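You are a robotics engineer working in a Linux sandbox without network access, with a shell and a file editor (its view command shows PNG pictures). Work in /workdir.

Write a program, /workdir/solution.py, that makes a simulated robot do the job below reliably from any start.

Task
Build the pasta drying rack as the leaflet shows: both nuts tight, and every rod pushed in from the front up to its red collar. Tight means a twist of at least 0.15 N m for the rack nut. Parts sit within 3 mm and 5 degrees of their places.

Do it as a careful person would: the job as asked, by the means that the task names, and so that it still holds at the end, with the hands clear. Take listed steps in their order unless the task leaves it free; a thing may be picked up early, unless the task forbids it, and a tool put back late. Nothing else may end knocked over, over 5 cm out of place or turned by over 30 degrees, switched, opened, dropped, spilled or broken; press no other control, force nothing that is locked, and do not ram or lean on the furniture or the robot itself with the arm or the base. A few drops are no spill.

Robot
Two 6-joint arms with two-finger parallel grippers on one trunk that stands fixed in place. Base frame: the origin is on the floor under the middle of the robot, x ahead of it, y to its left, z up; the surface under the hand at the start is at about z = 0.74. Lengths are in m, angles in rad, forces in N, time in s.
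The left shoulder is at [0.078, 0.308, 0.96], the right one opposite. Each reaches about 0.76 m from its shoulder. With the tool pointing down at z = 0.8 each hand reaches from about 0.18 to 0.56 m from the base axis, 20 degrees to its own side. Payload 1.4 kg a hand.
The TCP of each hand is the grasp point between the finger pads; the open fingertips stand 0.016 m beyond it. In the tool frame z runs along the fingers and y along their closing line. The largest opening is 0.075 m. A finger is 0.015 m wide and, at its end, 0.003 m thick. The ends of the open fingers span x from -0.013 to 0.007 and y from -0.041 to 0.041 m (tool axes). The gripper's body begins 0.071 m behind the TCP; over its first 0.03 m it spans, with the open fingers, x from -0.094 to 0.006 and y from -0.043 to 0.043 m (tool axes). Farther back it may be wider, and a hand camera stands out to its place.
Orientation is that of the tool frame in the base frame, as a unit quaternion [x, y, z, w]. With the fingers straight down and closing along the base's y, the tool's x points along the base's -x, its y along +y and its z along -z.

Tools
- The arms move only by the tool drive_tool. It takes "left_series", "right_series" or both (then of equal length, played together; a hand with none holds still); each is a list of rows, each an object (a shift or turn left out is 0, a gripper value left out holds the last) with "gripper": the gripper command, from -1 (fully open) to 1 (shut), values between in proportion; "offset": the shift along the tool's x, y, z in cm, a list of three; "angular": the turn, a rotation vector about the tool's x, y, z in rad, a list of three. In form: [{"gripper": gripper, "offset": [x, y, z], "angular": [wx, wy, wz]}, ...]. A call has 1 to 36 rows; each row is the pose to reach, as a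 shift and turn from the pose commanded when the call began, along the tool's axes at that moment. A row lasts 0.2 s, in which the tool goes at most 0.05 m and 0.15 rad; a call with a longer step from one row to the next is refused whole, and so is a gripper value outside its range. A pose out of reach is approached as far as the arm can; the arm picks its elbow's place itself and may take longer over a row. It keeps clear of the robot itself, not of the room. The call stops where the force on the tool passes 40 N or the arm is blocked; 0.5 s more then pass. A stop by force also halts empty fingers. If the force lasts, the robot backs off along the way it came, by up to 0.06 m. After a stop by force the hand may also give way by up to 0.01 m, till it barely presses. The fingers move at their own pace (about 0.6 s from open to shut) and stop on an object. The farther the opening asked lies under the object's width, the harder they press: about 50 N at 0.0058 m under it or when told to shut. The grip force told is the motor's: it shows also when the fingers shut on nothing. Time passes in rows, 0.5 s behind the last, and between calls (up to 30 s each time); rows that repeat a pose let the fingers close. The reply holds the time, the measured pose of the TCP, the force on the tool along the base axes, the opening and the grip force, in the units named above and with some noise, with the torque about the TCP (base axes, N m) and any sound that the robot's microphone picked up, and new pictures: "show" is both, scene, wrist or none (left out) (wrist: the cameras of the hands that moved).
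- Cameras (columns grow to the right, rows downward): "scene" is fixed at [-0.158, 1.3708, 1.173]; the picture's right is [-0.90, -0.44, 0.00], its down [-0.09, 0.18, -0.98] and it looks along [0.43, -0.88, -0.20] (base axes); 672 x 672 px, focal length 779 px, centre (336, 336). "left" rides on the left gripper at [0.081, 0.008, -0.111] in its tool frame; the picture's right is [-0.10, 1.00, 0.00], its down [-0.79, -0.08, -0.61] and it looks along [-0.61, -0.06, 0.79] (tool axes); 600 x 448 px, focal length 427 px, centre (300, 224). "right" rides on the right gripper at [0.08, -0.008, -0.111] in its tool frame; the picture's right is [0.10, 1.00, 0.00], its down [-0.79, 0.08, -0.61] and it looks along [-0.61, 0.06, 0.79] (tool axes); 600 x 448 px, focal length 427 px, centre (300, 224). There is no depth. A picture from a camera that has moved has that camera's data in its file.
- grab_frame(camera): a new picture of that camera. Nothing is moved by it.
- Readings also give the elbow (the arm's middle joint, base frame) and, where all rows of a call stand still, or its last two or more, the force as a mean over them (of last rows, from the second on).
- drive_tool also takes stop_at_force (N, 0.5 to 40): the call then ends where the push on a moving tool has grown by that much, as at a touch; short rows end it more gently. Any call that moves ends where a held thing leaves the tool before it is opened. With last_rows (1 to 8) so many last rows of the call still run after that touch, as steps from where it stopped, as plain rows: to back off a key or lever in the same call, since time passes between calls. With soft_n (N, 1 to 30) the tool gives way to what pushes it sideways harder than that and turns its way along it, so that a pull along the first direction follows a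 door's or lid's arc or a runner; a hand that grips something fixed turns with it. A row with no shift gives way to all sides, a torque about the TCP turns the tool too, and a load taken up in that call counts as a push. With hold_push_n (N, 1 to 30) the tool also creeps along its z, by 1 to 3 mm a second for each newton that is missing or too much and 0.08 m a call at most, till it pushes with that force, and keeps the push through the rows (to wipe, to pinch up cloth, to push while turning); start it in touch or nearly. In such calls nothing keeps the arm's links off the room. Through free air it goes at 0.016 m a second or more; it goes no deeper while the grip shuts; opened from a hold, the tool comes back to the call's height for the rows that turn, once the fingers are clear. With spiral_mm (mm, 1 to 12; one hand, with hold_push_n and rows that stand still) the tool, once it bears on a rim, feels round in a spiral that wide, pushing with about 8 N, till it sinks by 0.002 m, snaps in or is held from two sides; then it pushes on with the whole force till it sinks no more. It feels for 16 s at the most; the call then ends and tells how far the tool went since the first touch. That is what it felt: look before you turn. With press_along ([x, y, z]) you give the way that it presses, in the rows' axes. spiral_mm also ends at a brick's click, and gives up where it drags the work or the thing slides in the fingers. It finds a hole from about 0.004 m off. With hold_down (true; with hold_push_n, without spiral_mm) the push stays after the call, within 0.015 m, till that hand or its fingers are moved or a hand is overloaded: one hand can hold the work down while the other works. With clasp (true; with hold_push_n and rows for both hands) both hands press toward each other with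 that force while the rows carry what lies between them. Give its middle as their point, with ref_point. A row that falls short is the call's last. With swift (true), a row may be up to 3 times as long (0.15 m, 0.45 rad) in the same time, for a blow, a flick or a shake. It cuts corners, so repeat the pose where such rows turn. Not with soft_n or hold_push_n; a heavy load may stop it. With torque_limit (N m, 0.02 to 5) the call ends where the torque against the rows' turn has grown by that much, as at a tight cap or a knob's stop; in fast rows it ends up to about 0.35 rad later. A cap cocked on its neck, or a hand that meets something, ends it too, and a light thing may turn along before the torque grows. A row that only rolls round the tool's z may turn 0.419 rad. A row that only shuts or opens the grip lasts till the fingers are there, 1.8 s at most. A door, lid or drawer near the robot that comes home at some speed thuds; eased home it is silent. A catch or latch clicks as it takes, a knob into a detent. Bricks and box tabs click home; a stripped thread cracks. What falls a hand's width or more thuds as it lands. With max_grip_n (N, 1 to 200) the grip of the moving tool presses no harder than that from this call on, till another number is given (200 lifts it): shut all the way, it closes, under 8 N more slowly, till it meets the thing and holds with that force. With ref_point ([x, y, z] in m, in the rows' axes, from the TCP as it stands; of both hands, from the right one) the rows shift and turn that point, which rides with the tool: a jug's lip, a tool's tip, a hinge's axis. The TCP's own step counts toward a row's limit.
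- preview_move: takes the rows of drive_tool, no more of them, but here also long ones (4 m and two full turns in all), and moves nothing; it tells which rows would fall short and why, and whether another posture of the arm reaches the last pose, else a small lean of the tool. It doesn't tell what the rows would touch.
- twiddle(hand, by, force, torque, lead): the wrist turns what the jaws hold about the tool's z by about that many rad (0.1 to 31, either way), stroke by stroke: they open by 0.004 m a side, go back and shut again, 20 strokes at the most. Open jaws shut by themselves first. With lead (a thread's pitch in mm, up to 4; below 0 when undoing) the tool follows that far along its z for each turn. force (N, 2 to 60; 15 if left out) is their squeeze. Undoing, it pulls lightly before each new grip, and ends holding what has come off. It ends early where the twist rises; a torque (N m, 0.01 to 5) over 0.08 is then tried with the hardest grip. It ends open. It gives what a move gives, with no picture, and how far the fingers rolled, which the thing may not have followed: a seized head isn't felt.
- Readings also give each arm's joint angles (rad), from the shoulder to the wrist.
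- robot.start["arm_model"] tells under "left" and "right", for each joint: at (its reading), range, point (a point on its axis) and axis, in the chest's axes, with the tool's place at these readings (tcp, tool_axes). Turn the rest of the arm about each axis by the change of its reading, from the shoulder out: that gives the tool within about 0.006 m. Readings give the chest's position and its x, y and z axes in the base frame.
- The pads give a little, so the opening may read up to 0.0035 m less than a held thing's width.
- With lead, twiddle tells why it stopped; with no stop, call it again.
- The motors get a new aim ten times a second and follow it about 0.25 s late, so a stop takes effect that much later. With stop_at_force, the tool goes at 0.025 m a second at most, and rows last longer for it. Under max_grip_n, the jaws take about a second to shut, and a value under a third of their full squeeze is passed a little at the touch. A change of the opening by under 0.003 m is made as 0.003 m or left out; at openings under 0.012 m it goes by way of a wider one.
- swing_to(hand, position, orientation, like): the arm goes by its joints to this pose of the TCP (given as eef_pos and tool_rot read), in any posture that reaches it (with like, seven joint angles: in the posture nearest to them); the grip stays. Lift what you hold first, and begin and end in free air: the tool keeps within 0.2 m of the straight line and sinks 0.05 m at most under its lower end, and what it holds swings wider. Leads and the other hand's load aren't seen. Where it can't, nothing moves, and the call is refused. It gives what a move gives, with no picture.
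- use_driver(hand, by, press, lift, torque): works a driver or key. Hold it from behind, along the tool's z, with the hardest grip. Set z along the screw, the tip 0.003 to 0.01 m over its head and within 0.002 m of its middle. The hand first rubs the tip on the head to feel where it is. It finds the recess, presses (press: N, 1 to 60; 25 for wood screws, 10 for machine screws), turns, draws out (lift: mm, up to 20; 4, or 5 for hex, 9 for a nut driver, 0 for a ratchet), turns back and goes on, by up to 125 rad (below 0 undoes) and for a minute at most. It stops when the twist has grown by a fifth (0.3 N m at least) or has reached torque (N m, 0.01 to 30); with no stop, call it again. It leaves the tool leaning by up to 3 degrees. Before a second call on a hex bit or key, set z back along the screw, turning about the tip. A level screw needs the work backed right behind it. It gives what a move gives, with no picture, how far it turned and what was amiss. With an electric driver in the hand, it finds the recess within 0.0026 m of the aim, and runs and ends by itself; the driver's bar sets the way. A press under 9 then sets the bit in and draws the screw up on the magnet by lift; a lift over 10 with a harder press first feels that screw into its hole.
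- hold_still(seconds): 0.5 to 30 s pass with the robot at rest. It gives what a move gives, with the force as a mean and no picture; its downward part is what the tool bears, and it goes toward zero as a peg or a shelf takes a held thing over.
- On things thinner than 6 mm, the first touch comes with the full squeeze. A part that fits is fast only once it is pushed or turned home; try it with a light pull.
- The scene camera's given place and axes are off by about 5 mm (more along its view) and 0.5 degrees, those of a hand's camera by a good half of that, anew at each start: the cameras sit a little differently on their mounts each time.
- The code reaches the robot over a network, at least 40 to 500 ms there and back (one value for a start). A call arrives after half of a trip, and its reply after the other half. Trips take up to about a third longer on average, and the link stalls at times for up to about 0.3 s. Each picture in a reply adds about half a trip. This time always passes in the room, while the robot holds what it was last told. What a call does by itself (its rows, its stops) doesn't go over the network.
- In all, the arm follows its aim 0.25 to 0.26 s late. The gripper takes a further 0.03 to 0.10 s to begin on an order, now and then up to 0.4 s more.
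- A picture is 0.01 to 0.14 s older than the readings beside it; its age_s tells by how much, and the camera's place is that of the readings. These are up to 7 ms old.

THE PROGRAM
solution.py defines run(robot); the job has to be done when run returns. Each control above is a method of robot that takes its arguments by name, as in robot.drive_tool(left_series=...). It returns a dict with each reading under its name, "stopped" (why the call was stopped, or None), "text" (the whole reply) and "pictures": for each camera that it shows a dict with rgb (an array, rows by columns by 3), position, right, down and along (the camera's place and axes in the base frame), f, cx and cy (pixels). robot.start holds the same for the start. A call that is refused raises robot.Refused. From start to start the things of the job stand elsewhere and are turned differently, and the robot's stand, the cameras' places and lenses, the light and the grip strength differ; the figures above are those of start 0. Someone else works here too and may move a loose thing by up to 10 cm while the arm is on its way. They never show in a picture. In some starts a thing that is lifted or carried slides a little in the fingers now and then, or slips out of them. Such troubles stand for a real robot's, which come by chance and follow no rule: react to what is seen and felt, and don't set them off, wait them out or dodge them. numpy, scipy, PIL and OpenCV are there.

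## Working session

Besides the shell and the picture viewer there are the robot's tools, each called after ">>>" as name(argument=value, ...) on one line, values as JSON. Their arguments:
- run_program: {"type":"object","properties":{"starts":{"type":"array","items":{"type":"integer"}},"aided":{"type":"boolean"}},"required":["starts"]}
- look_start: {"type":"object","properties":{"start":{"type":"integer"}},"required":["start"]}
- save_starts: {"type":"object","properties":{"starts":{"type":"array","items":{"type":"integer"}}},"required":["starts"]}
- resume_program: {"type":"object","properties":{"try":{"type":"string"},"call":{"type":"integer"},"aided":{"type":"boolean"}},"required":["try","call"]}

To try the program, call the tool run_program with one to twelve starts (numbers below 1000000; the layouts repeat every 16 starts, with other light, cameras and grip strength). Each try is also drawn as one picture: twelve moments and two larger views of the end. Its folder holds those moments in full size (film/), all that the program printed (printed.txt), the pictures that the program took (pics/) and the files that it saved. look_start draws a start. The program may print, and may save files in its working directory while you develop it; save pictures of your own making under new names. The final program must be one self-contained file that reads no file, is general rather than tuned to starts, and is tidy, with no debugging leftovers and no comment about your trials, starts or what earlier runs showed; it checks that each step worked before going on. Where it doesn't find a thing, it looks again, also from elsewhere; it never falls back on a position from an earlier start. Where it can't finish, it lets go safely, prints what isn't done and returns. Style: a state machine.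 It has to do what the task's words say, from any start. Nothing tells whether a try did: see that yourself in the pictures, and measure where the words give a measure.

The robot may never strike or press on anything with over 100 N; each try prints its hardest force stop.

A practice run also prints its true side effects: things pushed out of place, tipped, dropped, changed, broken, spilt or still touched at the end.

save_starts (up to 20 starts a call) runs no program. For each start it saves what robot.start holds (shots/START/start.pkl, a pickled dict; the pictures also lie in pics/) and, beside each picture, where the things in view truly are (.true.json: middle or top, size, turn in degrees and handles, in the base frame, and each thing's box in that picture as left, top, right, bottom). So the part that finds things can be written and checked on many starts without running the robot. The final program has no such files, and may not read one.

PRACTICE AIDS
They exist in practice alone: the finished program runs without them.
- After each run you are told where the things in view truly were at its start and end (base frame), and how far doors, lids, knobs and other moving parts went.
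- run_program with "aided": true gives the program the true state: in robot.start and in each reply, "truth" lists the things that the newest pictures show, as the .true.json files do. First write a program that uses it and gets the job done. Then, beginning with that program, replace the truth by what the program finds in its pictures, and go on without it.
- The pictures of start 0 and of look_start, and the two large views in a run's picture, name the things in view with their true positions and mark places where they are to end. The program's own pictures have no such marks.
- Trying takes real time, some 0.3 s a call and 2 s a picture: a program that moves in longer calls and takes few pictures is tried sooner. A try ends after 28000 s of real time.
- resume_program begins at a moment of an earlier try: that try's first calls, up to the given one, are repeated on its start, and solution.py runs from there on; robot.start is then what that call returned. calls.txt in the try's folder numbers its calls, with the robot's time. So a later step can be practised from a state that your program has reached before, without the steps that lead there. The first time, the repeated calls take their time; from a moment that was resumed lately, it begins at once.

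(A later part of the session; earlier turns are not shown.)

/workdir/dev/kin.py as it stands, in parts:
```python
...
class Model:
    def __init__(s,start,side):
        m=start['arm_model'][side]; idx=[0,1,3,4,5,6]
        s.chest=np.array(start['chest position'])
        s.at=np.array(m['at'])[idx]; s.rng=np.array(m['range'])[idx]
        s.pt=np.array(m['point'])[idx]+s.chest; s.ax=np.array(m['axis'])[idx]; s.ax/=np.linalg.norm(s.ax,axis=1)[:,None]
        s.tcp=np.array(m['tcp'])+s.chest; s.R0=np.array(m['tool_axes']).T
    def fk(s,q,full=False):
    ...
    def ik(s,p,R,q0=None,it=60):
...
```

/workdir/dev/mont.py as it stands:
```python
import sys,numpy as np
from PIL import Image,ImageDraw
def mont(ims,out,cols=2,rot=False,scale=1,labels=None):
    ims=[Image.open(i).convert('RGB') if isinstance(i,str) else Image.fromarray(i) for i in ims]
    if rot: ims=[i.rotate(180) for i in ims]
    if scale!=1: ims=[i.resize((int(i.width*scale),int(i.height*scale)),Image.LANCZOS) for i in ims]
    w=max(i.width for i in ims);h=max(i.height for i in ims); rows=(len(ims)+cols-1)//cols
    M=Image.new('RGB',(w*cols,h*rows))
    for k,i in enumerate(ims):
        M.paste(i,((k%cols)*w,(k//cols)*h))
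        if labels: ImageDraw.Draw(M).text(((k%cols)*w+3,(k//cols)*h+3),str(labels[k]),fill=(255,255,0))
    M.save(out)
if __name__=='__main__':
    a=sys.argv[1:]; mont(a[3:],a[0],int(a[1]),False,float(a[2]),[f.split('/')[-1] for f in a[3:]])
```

>>> run_program(starts=[0,3], aided=true)

```text
start 0: the program ran to its end; ended at 306 s after 236 calls; force stops 0; side effects: none; picture: runs/004_start0/film.png
truly, at the start (base frame, m): rack base middle [0.381, -0.014, 0.754], turned 89.0 degrees; rack post middle [0.501, 0.163, 0.87], turned -69.0 degrees; rack post middle [0.567, -0.005, 0.87], turned -69.0 degrees; rack beam middle [0.259, 0.018, 0.752], turned -95.0 degrees; drying rod middle [0.492, 0.373, 0.759], turned -105.0 degrees; drying rod middle [0.483, 0.339, 0.759], turned -105.0 degrees; drying rod middle [0.475, 0.308, 0.759], turned -105.0 degrees; drying rod middle [0.466, 0.276, 0.759], turned -105.0 degrees; drying rod middle [0.433, -0.31, 0.759], turned -105.0 degrees; drying rod middle [0.425, -0.342, 0.759], turned -105.0 degrees; drying rod middle [0.416, -0.374, 0.759], turned -105.0 degrees; drying rod middle [0.407, -0.406, 0.759], turned -105.0 degrees; drying rod middle [0.398, -0.439, 0.759], turned -105.0 degrees; rack nut middle [0.253, 0.316, 0.75], turned -93.0 degrees; rod cradle middle [0.479, 0.324, 0.75], turned -105.0 degrees; rod cradle middle [0.416, -0.374, 0.75], turned -105.0 degrees
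truly, at the end (base frame, m): rack base middle [0.381, -0.014, 0.754], turned 89.0 degrees; rack post middle [0.501, 0.163, 0.87], turned -69.0 degrees; rack post middle [0.567, -0.005, 0.87], turned -69.0 degrees; rack beam middle [0.259, 0.018, 0.752], turned -95.0 degrees; drying rod middle [0.492, 0.373, 0.759], turned -105.0 degrees; drying rod middle [0.483, 0.339, 0.759], turned -105.0 degrees; drying rod middle [0.475, 0.308, 0.759], turned -105.0 degrees; drying rod middle [0.466, 0.276, 0.759], turned -105.0 degrees; drying rod middle [0.433, -0.31, 0.759], turned -105.0 degrees; drying rod middle [0.425, -0.342, 0.759], turned -105.0 degrees; drying rod middle [0.416, -0.374, 0.759], turned -105.0 degrees; drying rod middle [0.407, -0.406, 0.759], turned -105.0 degrees; drying rod middle [0.398, -0.439, 0.759], turned -105.0 degrees; rack nut middle [0.253, 0.316, 0.75], turned -93.0 degrees; rack nut middle [0.246, -0.226, 0.75], turned -104.0 degrees; rod cradle middle [0.416, -0.374, 0.75], turned -105.0 degrees
every row is in reach ['stopped', 'text', 'every row is in reach', 'truth', 'pictures']
left hand would fall short: row 1 (row 1: joint 4 at its end (1 is at the shoulder); short by 0.025 m and 0.017 rad; no clear posture reaches the last pose from here; it does with the tool turned by [
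left hand would fall short: row 1 (row 1: joint 4 at its end (1 is at the shoulder); short by 0.015 m and 0.209 rad; no clear posture reaches the last pose from here; it does with the tool turned by [
left hand would fall short: row 1 (row 1: joint 4 at its end (1 is at the shoulder); short by 0.01 m and 0.035 rad; no clear posture reaches the last pose from here; it does with the tool turned by [-
left hand would fall short: row 1 (row 1: joint 4 at its end (1 is at the shoulder); short by 0.018 m and 0.052 rad; no clear posture reaches the last pose from here; it does with the tool turned by [
real 28.670239448547363 84.2
move left t 87.0 cmd [0.33 0.2  0.95] err mm [ 1.3 -3.1 -0.9] deg [-0.2  0.2 -0.6] F [2.8, -1.9, 0.4] w 0.0 None
real 46.158472299575806 155.2
every row is in reach ['stopped', 'text', 'every row is in reach', 'truth', 'pictures']
right hand would fall short: row 1 (row 1: joint 4 at its end (1 is at the shoulder); short by 0.02 m and 0.175 rad; no clear posture reaches the last pose from here; it does with the tool turned by [
right hand would fall short: row 1 (row 1: joint 4 at its end (1 is at the shoulder); short by 0.018 m and 0.122 rad; no clear posture reaches the last pose from here; it does with the tool turned by 
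real 74.34280228614807 235.4
move right t 237.7 cmd [ 0.33 -0.2   0.95] err mm [ 0.8  2.8 -1.4] deg [ 0.3  0.6 -0.1] F [3.0, 3.1, 0.7] w 0.0 None
real 92.44702553749084 305.9

start 3: the program ran to its end; ended at 366 s after 243 calls; force stops 0; side effects: none; picture: runs/004_start3/film.png
truly, at the start (base frame, m): rack base middle [0.475, 0.031, 0.754], turned -89.0 degrees; rack post middle [0.674, 0.164, 0.87], turned -108.0 degrees; rack post middle [0.62, -0.007, 0.87], turned -108.0 degrees; rack beam middle [0.368, 0.031, 0.752], turned -85.0 degrees; drying rod middle [0.548, 0.418, 0.759], turned -90.0 degrees; drying rod middle [0.548, 0.384, 0.759], turned -90.0 degrees; drying rod middle [0.548, 0.351, 0.759], turned -90.0 degrees; drying rod middle [0.548, 0.318, 0.759], turned -90.0 degrees; drying rod middle [0.487, -0.255, 0.759], turned -82.0 degrees; drying rod middle [0.492, -0.288, 0.759], turned -82.0 degrees; drying rod middle [0.496, -0.321, 0.759], turned -82.0 degrees; drying rod middle [0.501, -0.353, 0.759], turned -82.0 degrees; drying rod middle [0.505, -0.387, 0.759], turned -82.0 degrees; rack nut middle [0.329, 0.3, 0.75], turned -79.0 degrees; rack nut middle [0.313, -0.265, 0.75], turned -97.0 degrees; rod cradle middle [0.496, -0.321, 0.75], turned -82.0 degrees
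truly, at the end (base frame, m): rack base middle [0.475, 0.031, 0.754], turned -89.0 degrees; rack post middle [0.674, 0.164, 0.87], turned -108.0 degrees; rack post middle [0.62, -0.007, 0.87], turned -108.0 degrees; rack beam middle [0.368, 0.031, 0.752], turned -85.0 degrees; drying rod middle [0.548, 0.418, 0.759], turned -90.0 degrees; drying rod middle [0.548, 0.384, 0.759], turned -90.0 degrees; drying rod middle [0.548, 0.351, 0.759], turned -90.0 degrees; drying rod middle [0.548, 0.318, 0.759], turned -90.0 degrees; drying rod middle [0.487, -0.255, 0.759], turned -82.0 degrees; drying rod middle [0.492, -0.288, 0.759], turned -82.0 degrees; drying rod middle [0.496, -0.321, 0.759], turned -82.0 degrees; drying rod middle [0.501, -0.353, 0.759], turned -82.0 degrees; drying rod middle [0.505, -0.387, 0.759], turned -82.0 degrees; rack nut middle [0.329, 0.3, 0.75], turned -79.0 degrees; rack nut middle [0.313, -0.265, 0.75], turned -97.0 degrees; rod cradle middle [0.496, -0.321, 0.75], turned -82.0 degrees
d would fall short: row 1 (row 1: joint 4 at its end (1 is at the shoulder); short by 0.097 m and 0.105 rad; no clear posture reaches the last pose from here; it does with the tool turned by [0.07, -0.244, -0.017] rad about the base axes) ['stopped', 'text', 'right hand would fall short', 'truth', 'pictures']
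right hand would fall short: row 1 (row 1: joint 4 at its end (1 is at the shoulder); short by 0.097 m and 0.105 rad; no clear posture reaches the last pose from here; it does with the tool turned by 
right hand would fall short: row 1 (row 1: joint 4 at its end (1 is at the shoulder); short by 0.087 m and 0.035 rad; no clear posture reaches the last pose from here; it does with the tool turned by [0.192, -0.175, 0.0] rad about the base axes) ['stopped', 'text', 'right hand would fall short', 'truth', 'pictures']
right hand would fall short: row 1 (row 1: joint 4 at its end (1 is at the shoulder); short by 0.087 m and 0.035 rad; no clear posture reaches the last pose from here; it does with the tool turned by 
every row is in reach ['stopped', 'text', 'every row is in reach', 'truth', 'pictures']
right hand would fall short: row 1 (row 1: joint 4 at its end (1 is at the shoulder); short by 0.008 m and 0.035 rad; no clear posture reaches the last pose from here; it does with the tool turned by 
right hand would fall short: row 1 (row 1: joint 4 at its end (1 is at the shoulder); short by 0.062 m and 0.157 rad; no clear posture reaches the last pose from here; it does with the tool turned by 
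right hand would fall short: row 1 (row 1: joint 4 at its end (1 is at the shoulder); short by 0.011 m and 0.035 rad; no clear posture reaches the last pose from here; it does with the tool turned by 
right hand would fall short: row 1 (row 1: joint 4 at its end (1 is at the shoulder); short by 0.024 m and 0.192 rad; no clear posture reaches the last pose from here; it does with the tool turned by 
right hand would fall short: row 1 (row 1: joint 4 at its end (1 is at the shoulder); short by 0.037 m and 0.209 rad; no clear posture reaches the last pose from here; it does with the tool turned by 
right hand would fall short: row 1 (row 1: joint 4 at its end (1 is at the shoulder); short by 0.104 m and 0.611 rad; no clear posture reaches the last pose from here; it does with the tool turned by 
real 83.62213039398193 279.5
move right t 282.4 cmd [ 0.33 -0.2   0.95] err mm [-0.8 -1.4 -6.3] deg [0.2 0.6 0.2] F [1.1, -0.2, -3.0] w 0.0 None
real 105.17872834205627 365.9
```

```bash
cd /workdir/dev && cat > an1.py <<'E'
import pickle,numpy as np
from kin import *
np.set_printoptions(precision=1,suppress=True,linewidth=170)
log=pickle.load(open('../runs/004_start0/log.pkl','rb'))
h='left'; m=Model(log[0][2],h); idx=[0,1,3,4,5,6]
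k=0
for n,c,r in log:
    if n=='step':
        k+=1
        if k>60: break
        q=np.array(r[h+'_joint angles'])[idx]
        qc,e=m.ik(c[h][0],c[h][1],q)
        if k%60<=20 or k>40: print((c[h][0]-[0.33,0.2,0.95])*1000,(np.array(r[h+'_eef_pos'])-[0.33,0.2,0.95])*1000,'q-qc mrad',(q-qc)*1000,r[h+'_ft_force'])
print('fk check')
E=[]
for n,c,r in log[1:30]:
    if n=='move':
        q=np.array(r[h+'_joint angles'])[idx]; p,R=m.fk(q); qc,e=m.ik(c[h][0],c[h][1],q)
        E.append(np.r_[(p-r[h+'_eef_pos'])*1000,(q-qc)*1000])
print(np.array(E)[:14])
E
python3 an1.py
```

```text
[2. 0. 0.] [ 1.4 -2.6 -0.9] q-qc mrad [ 7.   5.  -1.2 -1.4 -3.8  0.5] [0.0, -1.8, 0.4]
[4. 0. 0.] [ 1.5 -2.7 -0.8] q-qc mrad [10.2 -2.1  4.3  0.9 -2.3  3.4] [-2.9, -0.8, -0.8]
[6. 0. 0.] [ 2.3 -1.7 -2. ] q-qc mrad [10.4 -4.3  8.9  3.  -0.8  6.2] [-3.8, 0.4, -1.7]
[8. 0. 0.] [ 3.5 -0.8 -2.1] q-qc mrad [ 8.5 -6.5 10.5  7.2  0.7  9.1] [-3.0, 0.6, -2.0]
[10.  0.  0.] [ 6.1  0.  -2.8] q-qc mrad [ 4.6 -2.7  9.2  5.2  2.1  7.8] [-4.1, 1.0, -1.9]
[8. 0. 0.] [ 6.1  0.1 -2.8] q-qc mrad [1.5 4.5 5.5 3.2 0.7 4.1] [-0.5, 0.2, -1.6]
[6. 0. 0.] [ 6.  -0.1 -2.8] q-qc mrad [-0.6 11.7 -0.1  1.  -0.8  1.2] [0.2, 0.3, -0.5]
[4. 0. 0.] [ 5.9  0.  -0.3] q-qc mrad [-3.8  7.9 -3.7 -2.1 -2.3 -1.6] [3.6, -1.4, 0.5]
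[2. 0. 0.] [ 5.4 -0.5  1.4] q-qc mrad [-5.   6.  -8.2 -4.4 -3.8 -4.5] [3.0, -1.4, 1.7]
[0. 0. 0.] [ 3.4  0.2 -0.5] q-qc mrad [-8.3 10.2 -6.7 -6.7 -5.3 -7.5] [3.5, -1.3, 1.4]
[-2.  0.  0.] [ 2.2 -0.8  0.4] q-qc mrad [-6.6 10.4 -8.1 -9.1 -6.9 -7.5] [4.0, -1.4, 1.5]
[-4.  0.  0.] [ 0.4 -0.8 -0.1] q-qc mrad [ -8.   10.6  -6.4 -13.6  -6.4  -8.6] [4.2, 0.0, 0.4]
[-6.  0.  0.] [-1.9 -0.9  0.1] q-qc mrad [ -6.4   6.8  -2.7 -14.1  -7.   -6.7] [3.8, -0.7, 1.0]
[-8.  0.  0.] [-3.5 -1.4  0.2] q-qc mrad [ -5.9   9.   -5.  -15.7  -6.6  -5.8] [1.6, 0.7, 1.4]
[-10.   0.   0.] [-5.7 -1.   0. ] q-qc mrad [ -7.4  11.2  -6.2 -11.4  -8.3  -8. ] [2.8, 1.2, -0.8]
[-8.  0.  0.] [-5.7 -0.8 -0.1] q-qc mrad [-3.9  4.  -1.  -8.7 -6.6 -4.8] [2.1, -0.4, 1.0]
[-6.  0.  0.] [-5.7 -1.   0. ] q-qc mrad [ 0.6 -1.2  2.3 -6.1 -5.  -1.6] [-0.1, 0.8, 1.2]
[-4.  0.  0.] [-5.3 -0.2 -0.6] q-qc mrad [ 1.  -7.4  7.6 -3.6 -3.4  1.4] [-1.9, 1.0, -0.4]
[-2.  0.  0.] [-5.1  0.  -2.2] q-qc mrad [ 2.4 -7.6 12.9 -1.1  0.1  4.5] [-3.4, 1.3, -1.1]
[0. 0. 0.] [-3.4  1.  -3. ] q-qc mrad [ 2.7 -1.8 11.3  3.3  1.7  4.5] [-4.6, 0.1, -1.2]
[0. 0. 2.] [ 0.5 -0.4 -1.3] q-qc mrad [ 3.7  7.4  6.5 -8.   6.7  7.5] [1.4, -1.2, 0.7]
[0. 0. 4.] [-0.5  0.1 -1.3] q-qc mrad [  2.7   8.4  11.7 -11.2   6.7   6.5] [0.0, -1.4, -2.7]
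[0. 0. 6.] [-0.5  0.3  0.5] q-qc mrad [  2.7   8.4  13.9 -12.4   4.7   6.5] [-0.5, -1.1, -2.8]
[0. 0. 8.] [-0.7  0.3  2.2] q-qc mrad [  2.7   7.3  14.2 -13.6   4.7   6.5] [-0.2, -0.2, -1.7]
[ 0.  0. 10.] [-0.5  0.2  4.5] q-qc mrad [  2.7   8.2  14.5 -12.8   4.7   6.5] [-0.3, 0.3, -3.1]
[0. 0. 8.] [-0.4  0.2  5. ] q-qc mrad [ 2.7  5.3  7.2 -4.6  4.7  6.5] [0.8, 0.7, -0.9]
[0. 0. 6.] [-0.5  0.   5. ] q-qc mrad [ 2.7  4.4 -0.1  3.6  4.7  6.5] [1.1, -0.4, 0.1]
[0. 0. 4.] [-0.3  0.   5. ] q-qc mrad [ 2.7  3.4 -7.3 11.8  4.7  6.5] [2.7, -1.8, 1.2]
[0. 0. 2.] [-0.5  0.5  3.1] q-qc mrad [ 2.7  2.3 -7.5 13.   4.7  6.5] [2.0, -2.3, 1.5]
[0. 0. 0.] [0.  0.1 1.4] q-qc mrad [ 2.7  1.2 -7.7  8.3  4.7  4.5] [2.2, -1.8, 0.7]
[ 0.  0. -2.] [ 0.4 -0.3  0.4] q-qc mrad [ 2.7  0.  -9.8  9.6  4.7  6.5] [0.8, -0.9, 1.4]
[ 0.  0. -4.] [ 0.4 -0.1 -2.1] q-qc mrad [ 2.7 -1.2 -6.8  5.9  4.7  4.5] [0.2, -1.6, 1.8]
[ 0.  0. -6.] [-0.1  0.2 -4.6] q-qc mrad [ 0.7 -0.6 -4.8  7.2  4.7  4.5] [1.4, -0.8, 1.4]
[ 0.  0. -8.] [ 0.1  0.  -5.7] q-qc mrad [ 2.7 -2.  -6.8  6.6  4.7  4.5] [0.6, -0.6, 1.0]
[  0.   0. -10.] [ 0.2  0.3 -6. ] q-qc mrad [  0.7  -3.4 -11.7  14.    4.7   4.5] [0.5, -0.8, 2.5]
[ 0.  0. -8.] [ 0.2  0.3 -6. ] q-qc mrad [ 0.7 -1.9 -4.8  5.6  4.7  4.5] [0.3, -0.4, 0.8]
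[ 0.  0. -6.] [ 0.1  0.3 -6. ] q-qc mrad [ 0.7 -0.5  2.2 -2.7  4.7  4.5] [-0.9, -0.4, 0.1]
[ 0.  0. -4.] [-0.4 -0.3 -6.1] q-qc mrad [  3.7  -1.2   9.2 -10.1   4.7   4.5] [1.0, -0.7, -1.0]
[ 0.  0. -2.] [-0.6  0.3 -6.3] q-qc mrad [  2.7   0.   16.2 -14.4   4.7   4.5] [-0.9, 1.1, -2.2]
[0. 0. 0.] [-0.7  0.6 -4.3] q-qc mrad [  0.7   1.2  14.3 -13.7   4.7   4.5] [-2.6, 1.3, -3.8]
fk check
[[  0.2  -0.1   0.3   0.5  -0.7  -0.7   0.3  -0.1   0.5]
 [ -0.2  -0.    0.    9.8  20.  -16.3  -9.3   9.2  12.8]
 [ -0.4   0.1   0.1  -2.5 -15.5  12.7  -1.8   7.2  -3.2]
 [ -0.3   0.2   0.1  -0.1   4.2  -2.4   8.3  -4.2  10.7]
 [ -0.2   0.   -0.    4.7   6.8  -4.  -19.2  10.6   9. ]
 [ -0.3   0.2  -0.3  -5.  -16.   18.6 -12.3  -4.7  -6.6]
 [ -0.3   0.3  -0.3   5.4   8.7  -7.6  12.6   7.2  10.1]
 [ -0.2   0.    0.3  -6.1  -7.4  10.9  -8.7   4.7 -10.6]
 [ -0.2   0.1  -0.5   6.3  17.3 -16.7  10.   12.4   8.8]
 [ -0.1  -0.3  -0.    4.7  -6.2 -10.6  -7.1  -6.9  10.5]
 [ -0.2   0.6   0.2  -7.3  -3.9   1.8  -0.8  -5.1  -6. ]
 [ -0.4   0.2  -0.2   4.5  10.9  -8.    9.5   6.2  -7.3]
 [  0.3   0.2   0.2  -6.9 -11.4   8.3  -6.6  -0.8  -7.3]
 [ -0.1  -0.   -0.1   0.3  14.3 -15.2   9.4  -4.8  -6.3]]
```

```bash
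cd /workdir/dev && python3 -c "
import pickle
from mont import mont
ims=[]
for s in (0,3):
    log=pickle.load(open(f'../runs/004_start{s}/log.pkl','rb'))
    P=[p['rgb'] for n,c,r in log[1:] for cam,p in r.get('pictures',{}).items()]
    print(len(P)); ims+=P[1:26:6][:3]+P[27::6][:3]
mont(ims,'/tmp/a.png',3,False,0.75)
ims=[]
for s in range(4,16):
    st=pickle.load(open(f'../shots/{s}/start.pkl','rb')); ims.append(st['pictures'][['left','right'][s%2]]['rgb'])
mont(ims,'/tmp/b.png',4,False,0.55)
"
```

```text
52
52
```

View /tmp/a.png

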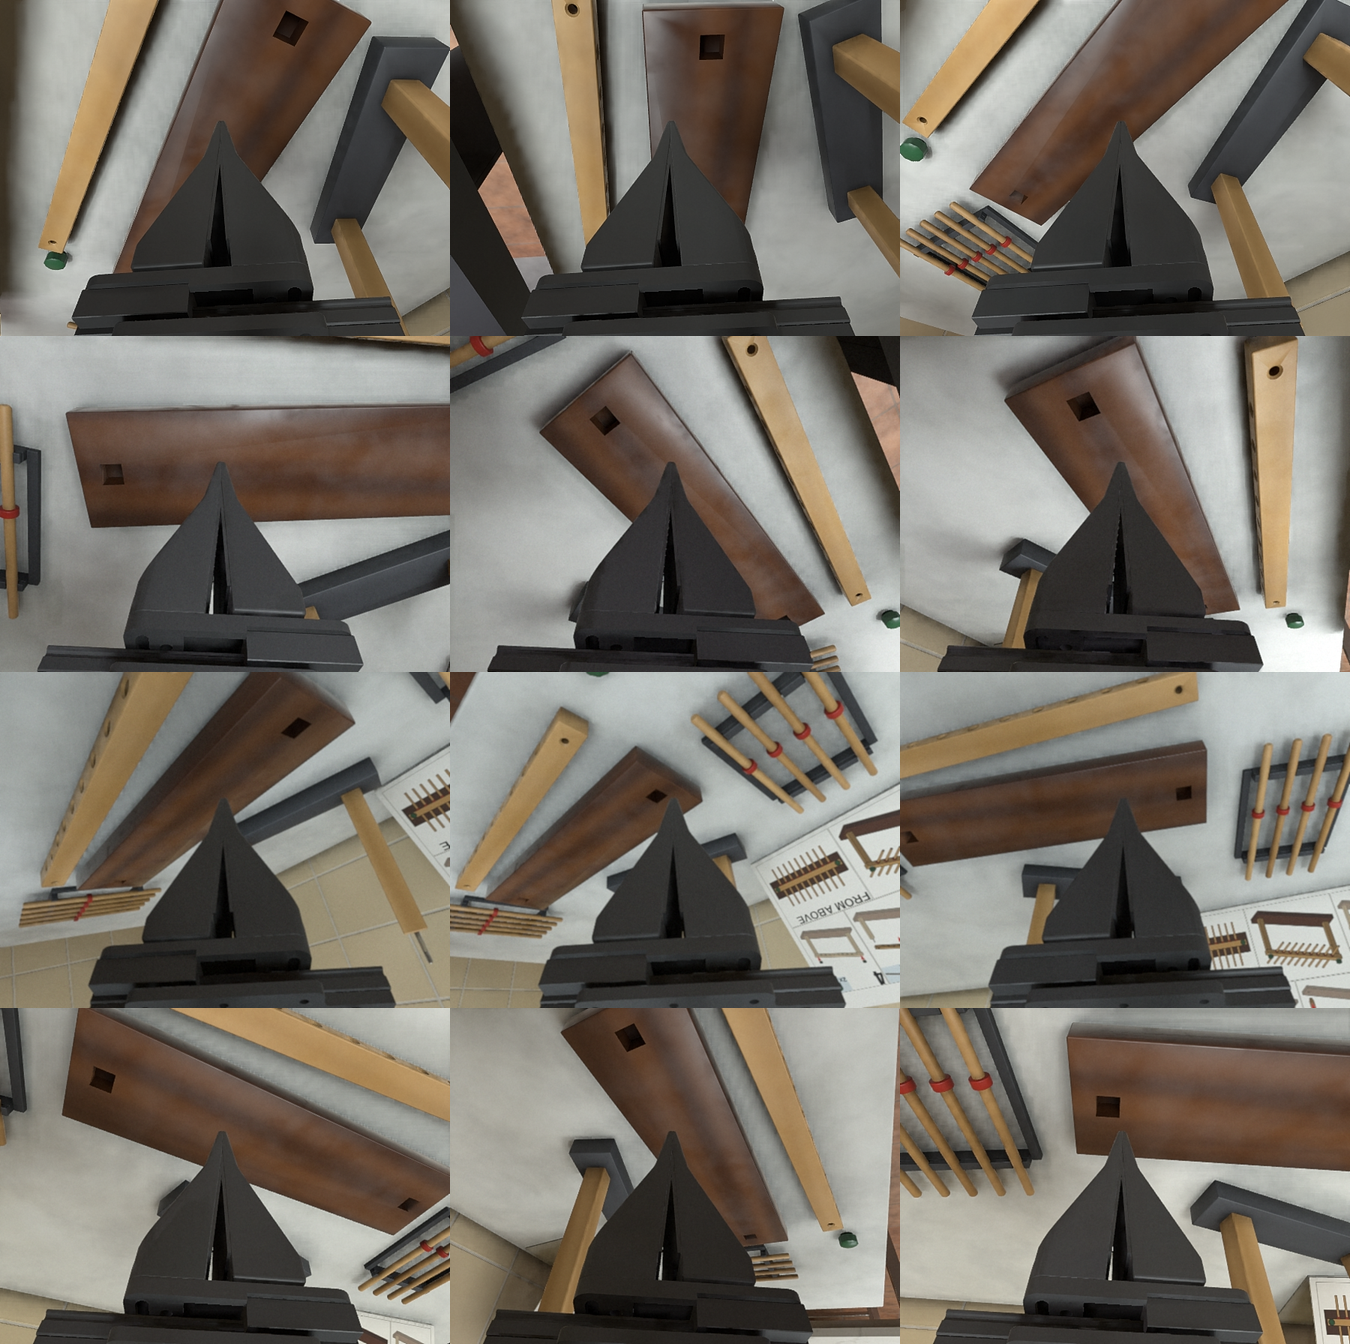

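View /tmp/b.png

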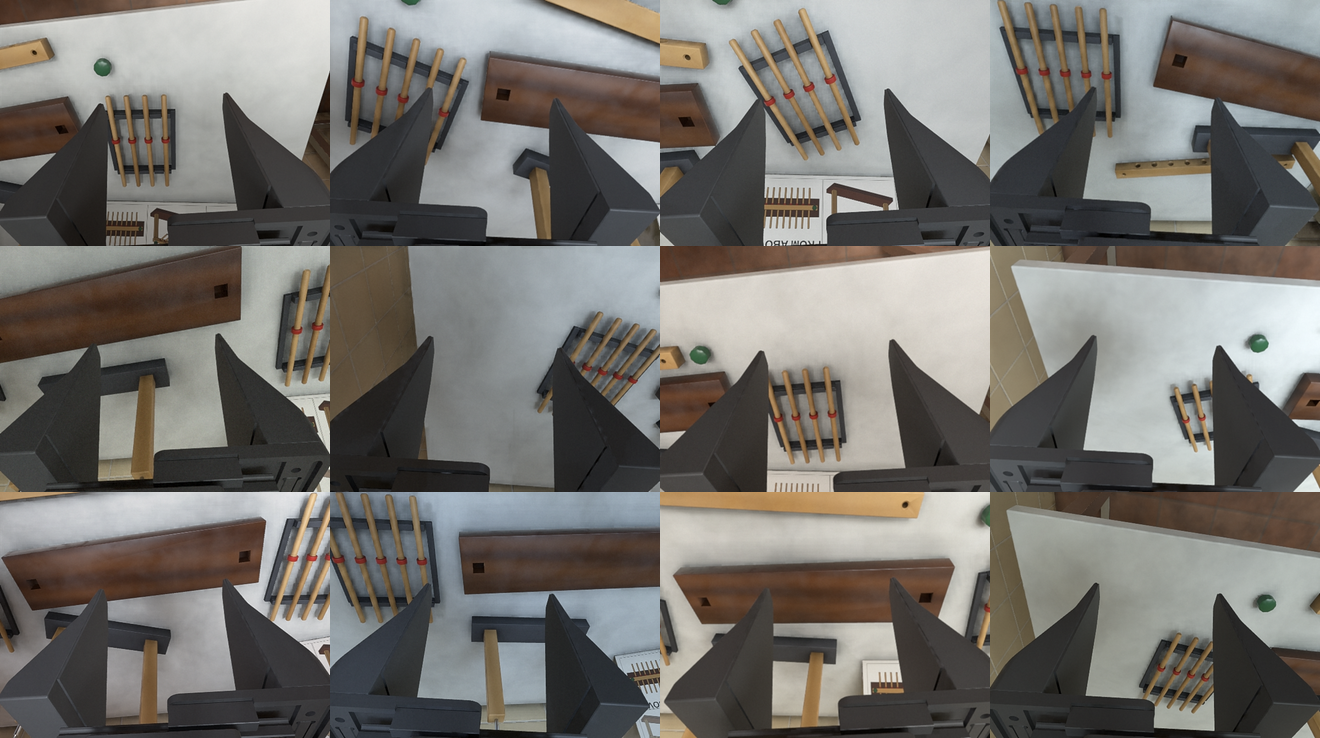

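```bash
cd /workdir/dev && cat > vis.py <<'E'
import numpy as np, cv2
from scipy.spatial.transform import Rotation as Rot
def rv(v): return cv2.Rodrigues(np.asarray(v,float).reshape(3,1))[0]
def logR(R): return Rot.from_matrix(R).as_rotvec()
def SE(p=(0,0,0),R=None):
    T=np.eye(4); T[:3,3]=p
    if R is not None: T[:3,:3]=R
    return T
def tw(x): return SE(x[:3],rv(x[3:6]))
def inv(T): return SE(-T[:3,:3].T@T[:3,3],T[:3,:3].T)
def app(T,X): return np.asarray(X)@T[:3,:3].T+T[:3,3]
def ramp(x,a,b): return np.clip((x-a)/(b-a),0,1)
def orth(R):
    u,_,v=np.linalg.svd(R); return u@v
class Pic:
    def __init__(s,p):
        s.rgb=p['rgb']; s.f=p['f']; s.c=np.array([p['cx'],p['cy']])-0.5
        s.T=SE(p['position'],orth(np.array([p['right'],p['down'],p['along']]).T))
        im=s.rgb.astype(np.float32)
        px=im[::4,::4].reshape(-1,3); mx=px.max(1); sat=1-px.min(1)/(mx+1)
        g=px[(sat<0.2)&(mx>90)&(mx<250)]
        wb=np.median(g/g.mean(1,keepdims=True),0) if len(g)>300 else np.ones(3)
        s.im=(im/wb).astype(np.float32); s.h,s.w=im.shape[:2]
    def px(s,X): return s.c+s.f*X[...,:2]/X[...,2:]
    def sample(s,uv): return cv2.remap(s.im,uv[...,0].astype(np.float32),uv[...,1].astype(np.float32),cv2.INTER_LINEAR,borderMode=cv2.BORDER_REPLICATE)
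def member(c,kind):
    r,g,b=c[...,0]+3,c[...,1]+3,c[...,2]+3
    rg=np.log(r/g); gb=np.log(g/b)
    if kind=='wood': return ramp(gb,0.15,0.3)*ramp(rg,0.05,0.12)*ramp(rg-gb,0.15,0.0)
    if kind=='brown': return ramp(rg,0.05,0.18)*ramp(rg-gb,-0.12,0.0)*ramp(r,190,150)
    if kind=='red': return ramp(rg,0.55,0.8)*ramp(gb,0.45,0.3)
    if kind=='green': return ramp(-rg,0.15,0.35)*ramp(gb,0,0.1)
    if kind=='dark': return ramp(np.abs(rg),0.2,0.1)*ramp(np.abs(gb),0.25,0.15)*ramp(g,115,85)
    return np.ones_like(r)
class Box:
    def __init__(s,size,kind,at=(0,0,0),creases=False):
        s.h=np.array(size)/2; s.kind=kind; s.at=np.array(at,float); s.creases=creases
    def edges(s,eye,step):
        e=eye-s.at; out=[]
        for k in range(3):
            i,j=(k+1)%3,(k+2)%3
            for a in(-1,1):
                for b in(-1,1):
                    vi,vj=a*e[i]>s.h[i],b*e[j]>s.h[j]
                    if not(vi or vj) or (vi and vj and not s.creases): continue
                    n=max(3,int(2*s.h[k]/step)); X=np.zeros((n,3)); X[:,i]=a*s.h[i]; X[:,j]=b*s.h[j]
                    X[:,k]=np.linspace(-1,1,n)*(s.h[k]-0.003); D=np.zeros((n,3)); D[:,k]=1
                    O=np.zeros((n,3)); O[:,i]=a; O[:,j]=b
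                    out.append((X+s.at,D,O,np.full(n,vi!=vj)))
        return [np.concatenate(z) for z in zip(*out)]
    def hides(s,eye,X):
        d=X-eye; e=eye-s.at
        with np.errstate(divide='ignore',invalid='ignore'):
            t1=(-s.h-e)/d; t2=(s.h-e)/d
        a=np.minimum(t1,t2).max(1); b=np.maximum(t1,t2).min(1)
        return (a<b)&(b>0)&(a<1-0.002/np.linalg.norm(d,axis=1))
class Square:
    def __init__(s,side,kind,at): s.h=side/2; s.kind=kind; s.at=np.array(at,float)
    def edges(s,eye,step):
        X=[];D=[];O=[]
        for o in([1,0,0],[-1,0,0],[0,1,0],[0,-1,0]):
            o=np.array(o,float); d=np.cross([0,0,1],o)
            for t in np.linspace(-0.65,0.65,5): X.append(s.at+s.h*(o+t*d)); D.append(d); O.append(-o)
        return np.array(X),np.array(D),np.array(O),np.zeros(len(X),bool)
    def hides(s,eye,X): return np.zeros(len(X),bool)
class Cyl:
    def __init__(s,r,z0,z1,kind,ends=True): s.r,s.z0,s.z1,s.kind,s.ends=r,z0,z1,kind,ends
    def edges(s,eye,step):
        rho=np.hypot(*eye[:2]); a0=np.arctan2(eye[1],eye[0]); b=np.arccos(min(1,s.r/rho)); out=[]
        n=max(2,int((s.z1-s.z0)/step)); m=min(0.003,(s.z1-s.z0)/3)
        if rho>s.r:
          for a in(a0-b,a0+b):
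            o=np.array([np.cos(a),np.sin(a),0]); X=np.tile(o*s.r,(n,1)); X[:,2]=np.linspace(s.z0+m,s.z1-m,n)
            out.append((X,np.tile([0,0,1.],(n,1)),np.tile(o,(n,1)),np.ones(n,bool)))
        if s.ends:
          for z,sg in((s.z0,-1),(s.z1,1)):
            a=a0+(np.linspace(b+0.5,2*np.pi-b-0.5,7) if sg*(eye[2]-z)>0 else np.linspace(-b,b,5)*0.6)
            o=np.stack([np.cos(a),np.sin(a),0*a],1)
            out.append((o*s.r+[0,0,z],np.stack([-np.sin(a),np.cos(a),0*a],1),o+[0,0,sg],np.ones(len(a),bool)))
        return [np.concatenate(z) for z in zip(*out)]
    def hides(s,eye,X): return Box([1.8*s.r,1.8*s.r,s.z1-s.z0],None,[0,0,(s.z0+s.z1)/2]).hides(eye,X)
def measure(pic,shape,T,others,L,step=0.008):
    eye=np.linalg.inv(T)[:3,3]; X,D,O,sil=shape.edges(eye,step)
    Xc=app(T,X); ok=Xc[:,2]>0.03
    for o,To in others:
        if o is not shape or To is not T:
            Ti=np.linalg.inv(To); ok&=~o.hides(Ti[:3,3],app(Ti,Xc))
    X,D,O,sil,Xc=X[ok],D[ok],O[ok],sil[ok],Xc[ok]
    u=pic.px(Xc); t=pic.px(app(T,X+1e-4*D))-u; t/=np.linalg.norm(t,axis=1,keepdims=True)+1e-12
    n=np.stack([t[:,1],-t[:,0]],1); n*=np.sign(((pic.px(app(T,X+1e-4*O))-u)*n).sum(1))[:,None]
    ok=(u>3).all(1)&(u<[pic.w-4,pic.h-4]).all(1)
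    X,u,t,n,sil=X[ok],u[ok],t[ok],n[ok],sil[ok]
    if not len(X): return None
    ds=np.arange(-L-4,L+4.01,0.5); G=u[:,None]+ds[None,:,None]*n[:,None]
    P=sum(pic.sample(G+k*t[:,None]) for k in(-1.5,0,1.5))/3
    P=cv2.GaussianBlur(P,(5,1),1.0)
    g=np.linalg.norm(P[:,2:]-P[:,:-2],axis=2)[:,7:-7]; d=ds[8:-8]
    mem=member(P,shape.kind); dark=member(P,'dark') if shape.kind!='dark' else member(P,'wood')
    inside=(mem[:,1:-15]+mem[:,3:-13])/2; outside=(mem[:,15:-1]+mem[:,13:-3])/2; occl=dark[:,15:-1]
    lum=P.mean(2)[:,8:-8]
    sc=ramp(g/(lum+20),0.02,0.2)**0.5*inside*np.where(sil[:,None],(1-0.9*outside)*(1-0.9*occl),1)
    peak=np.zeros_like(sc,bool); peak[:,1:-1]=(g[:,1:-1]>=g[:,:-2])&(g[:,1:-1]>g[:,2:])
    peak&=g>=0.6*cv2.dilate(g,np.ones((1,11),np.uint8))
    Gm=G[:,8:-8]; peak&=(Gm>1).all(2)&(Gm<[pic.w-2,pic.h-2]).all(2)
    sub=np.zeros_like(g); sub[:,1:-1]=0.25*(g[:,:-2]-g[:,2:])/np.minimum(g[:,:-2]-2*g[:,1:-1]+g[:,2:],-1e-6)
    sc*=peak; k=np.argsort(-sc,1)[:,:4]
    return dict(X=X,u=u,n=n,d=np.take_along_axis(d+sub*peak,k,1),s=np.take_along_axis(sc,k,1))
def fit(items,poses,x,mean,info,ranges,sigma=1.0):
    """items: list of (pic,shape); poses(x): list of camera-from-shape transforms"""
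    x=np.array(x,float); K=len(x)
    for L in ranges:
        Ts=poses(x); E=np.eye(K)*1e-5
        dT=(np.array([poses(x+e) for e in E])-np.array(Ts))/1e-5
        M=[]
        for i,((pic,sh),T) in enumerate(zip(items,Ts)):
            m=measure(pic,sh,T,[(s2,T2) for (p2,s2),T2 in zip(items,Ts) if p2 is pic],L)
            if m:
                Xc=app(T,m['X']); n=m['n']
                g=np.c_[n,-(n*Xc[:,:2]).sum(1)/Xc[:,2]]*(pic.f/Xc[:,2:])
                m['J']=np.einsum('ni,kij,nj->nk',g,dT[:,i,:3],np.c_[m['X'],np.ones(len(n))],optimize=True); m['i']=i; M.append(m)
        J,d,sc=(np.concatenate([m[k] for m in M]) for k in 'Jds'); dx=np.zeros(K); ar=np.arange(len(J))
        for c in np.geomspace(L*0.6,max(0.7,L/8),6):
            r=d-(J@dx)[:,None]; w=sc/(1+(r/c)**2)**2; k=w.argmax(1); w=w[ar,k]; dd=d[ar,k]
            W=w/max(sigma,c)**2; H=J.T@(J*W[:,None])+info
            dx=np.linalg.solve(H,J.T@(W*dd)+info@(mean-x))
        x=x+dx
    a=0
    for m in M:
        b=a+len(m['X']); m['w']=w[a:b]; m['r']=(dd-J@dx)[a:b]; m['dd']=dd[a:b]; a=b
    return x,H,M
def show(items,M,pic,S=2):
    im=cv2.resize(pic.rgb,None,fx=S,fy=S,interpolation=cv2.INTER_CUBIC)
    for m in M:
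        if items[m['i']][0] is pic:
            for u,n,dd,r,w in zip(m['u'],m['n'],m['dd'],m['r'],m['w']):
                p=((u+n*(dd-r)+0.5)*S-0.5)
                cv2.circle(im,tuple(np.round(p*16).astype(int).tolist()),int(16*0.7*S),(0,255,0) if w>0.25 else (255,0,255),-1,cv2.LINE_AA,4)
    return im
E
cat > cal1.py <<'E'
import pickle,sys,time
from vis import *
from kin import Model
from mont import mont
np.set_printoptions(precision=2,suppress=True,linewidth=170)
def scene(log):
    th={}
    for n,c,r in log:
        for t in r.get('truth',[]): th[(t['name'],tuple(t['centre']))]=t
    objs=[]
    for t in th.values():
        T=SE(t['centre'],rv([0,0,np.radians(t['yaw'])])); n=t['name']
        if n=='rack base': objs.append((n,T,[Box(t['size'],'brown'),Square(0.0186,'brown',[0.185,0,0.014]),Square(0.0186,'brown',[-0.185,0,0.014])]))
        if n=='rack beam': objs.append((n,T,[Box(t['size'],'wood')]))
        if n=='post rest': objs.append((n,T,[Box(t['size'],'dark')]))
        if n=='rack post': objs.append((n,T,[Box([0.026,0.026,0.19],'wood',[0,0,-0.009])]))
        if n=='drying rod': objs.append((n,T@SE(R=rv([-np.pi/2,0,0])),[Cyl(0.0055,-0.12,0.12,'wood'),Cyl(0.0085,-0.021,-0.015,'red')]))
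        if n=='rack nut': objs.append((n,T,[Cyl(0.0138,-0.004,0.0095,'green')]))
    return objs
if __name__=='__main__':
    log=pickle.load(open(sys.argv[1],'rb')); objs=scene(log); ims=[]
    P=[(cam,Pic(p)) for n,c,r in log[1:] for cam,p in r.get('pictures',{}).items()]
    for cam,pic in P[::9]:
        t0=time.time()
        items=[(pic,s) for n,T,S in objs for s in S]
        def poses(x):
            C=inv(pic.T@tw(x)); return [C@T for n,T,S in objs for s in S]
        info=np.diag(1/np.array([0.006]*3+[0.05]*3)**2)
        x,H,M=fit(items,poses,np.zeros(6),np.zeros(6),info,[40,40,20,10,5,3])
        w=np.concatenate([m['w'] for m in M]); r=np.concatenate([m['r'] for m in M])
        print(cam,x[:3]*1000,np.degrees(x[3:]),(w>0.25).sum(),len(w),r[w>0.25].std(),time.time()-t0)
        ims.append(show(items,M,pic,1))
    mont(ims,'/tmp/a.png',2)
E
python3 cal1.py ../runs/004_start3/log.pkl
```

```text
left [  0.09  -4.27 -13.11] [-2.47 -0.19 -0.19] 222 580 0.2734146750343654 0.6557683944702148
left [ -4.77   2.21 -10.94] [-0.93  1.62  1.31] 182 757 0.2898914645637858 0.6189608573913574
left [-8.41  1.5  -9.15] [-0.88  1.7   1.58] 248 821 0.2996647910993699 0.6736602783203125
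right [ 2.23  3.67 -0.9 ] [ 0.22 -0.65 -0.5 ] 187 541 0.29343793093416926 0.5746557712554932
right [ 7.94  3.75 -3.64] [-0.03 -0.76 -0.68] 249 881 0.24325021012451795 0.7107458114624023
right [-0.5   0.46 -0.91] [-0.68 -0.18 -0.69] 221 618 0.2799607816607399 0.46867847442626953
```

View /tmp/a.png

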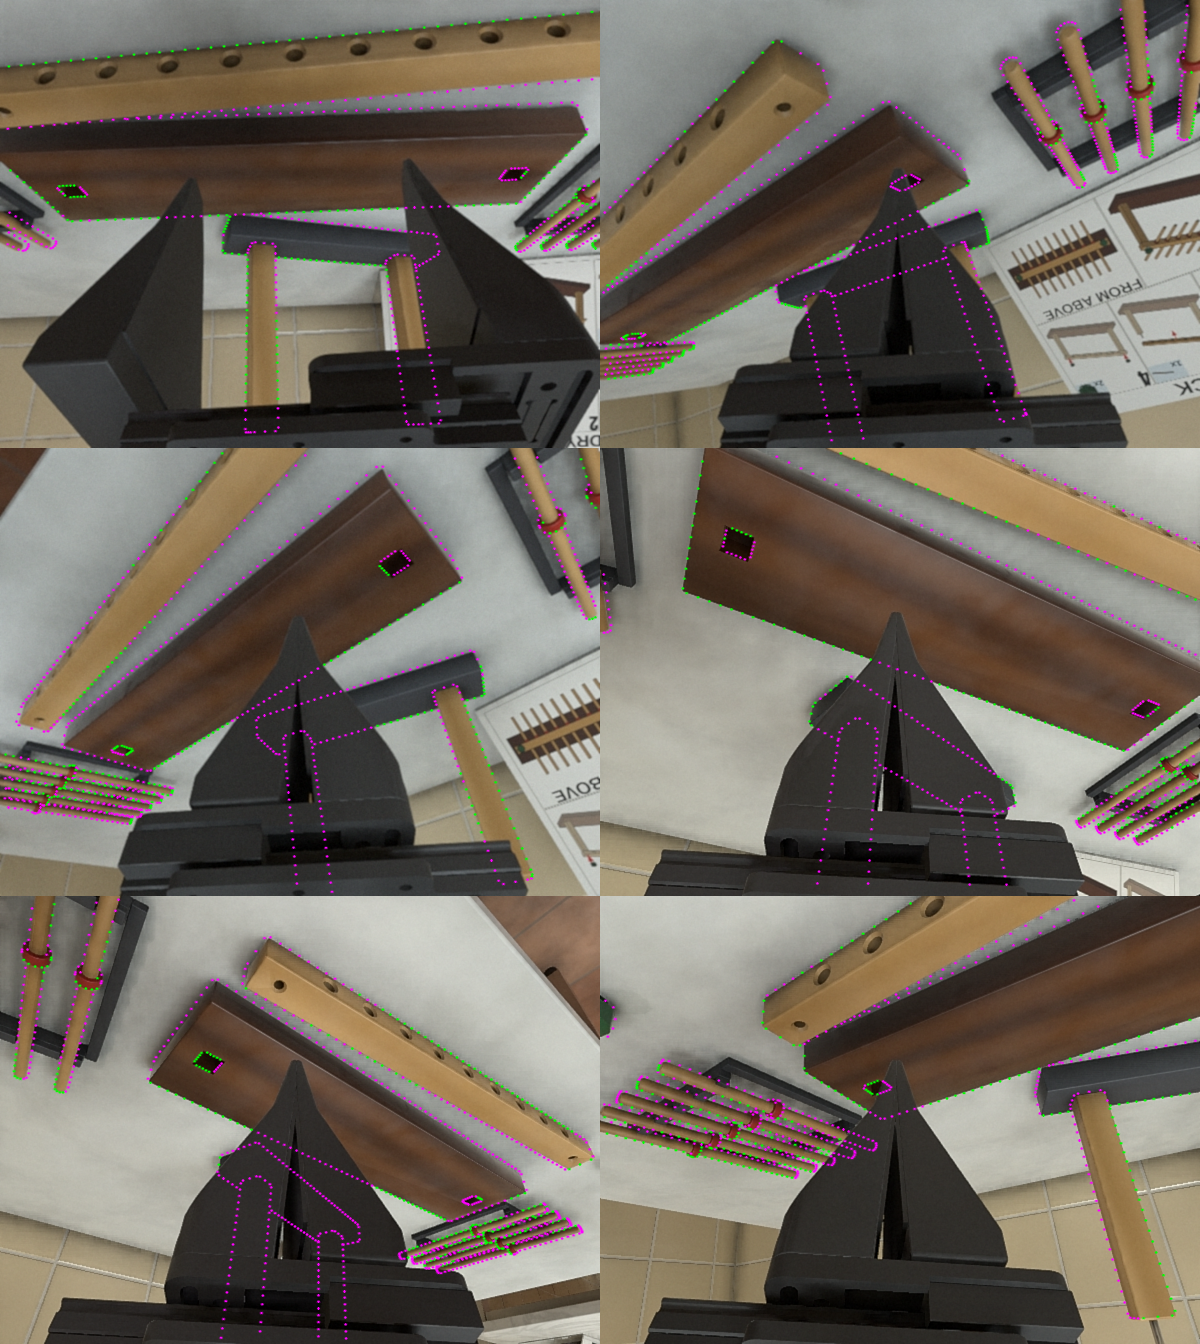

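```bash
cd /workdir/dev && cat > dist.py <<'E'
import pickle,sys
from vis import *
np.set_printoptions(precision=2,suppress=True,linewidth=170)
log=pickle.load(open('../runs/004_start3/log.pkl','rb'))
P=[(cam,Pic(p)) for n,c,r in log[1:] for cam,p in r.get('pictures',{}).items()]
pic=P[0][1]
def trace(pic,a,b,L=6):
    a=np.array(a,float);b=np.array(b,float);t=(b-a)/np.linalg.norm(b-a);n=np.array([t[1],-t[0]])
    u=a+np.linspace(0,1,25)[:,None]*(b-a); ds=np.arange(-L,L,0.1)
    Pp=sum(pic.sample(u[:,None]+ds[None,:,None]*n+k*t) for k in range(-5,6))/11
    Pp=cv2.GaussianBlur(Pp,(21,1),5)
    g=np.linalg.norm(Pp[:,2:]-Pp[:,:-2],axis=2); d=ds[1:-1][g.argmax(1)]
    s=np.linspace(-1,1,25); print(d-np.polyval(np.polyfit(s,d,1),s))
trace(pic,(10,63),(590,7))
trace(pic,(200,128),(560,106))
cv2.imwrite('/tmp/a.png',cv2.resize(pic.rgb[:260,:,::-1],None,fx=2.3,fy=2.3,interpolation=cv2.INTER_CUBIC))
E
python3 dist.py
```

```text
[-0.05  0.05  0.04 -0.06 -0.06  0.13  0.03 -0.08 -0.08 -0.09  0.01  0.    0.2   0.1  -0.01 -0.11 -0.12 -0.02  0.07  0.07  0.06  0.06 -0.04 -0.05 -0.05]
[ 0.94 -1.67 -7.98 -1.78 -1.19  1.9   1.99  1.99  1.98  1.97  1.97  1.56  1.55  1.14  0.84  0.43  0.82  0.02 -0.49 -0.5   0.2  -0.81 -1.62 -1.92 -1.33]
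```

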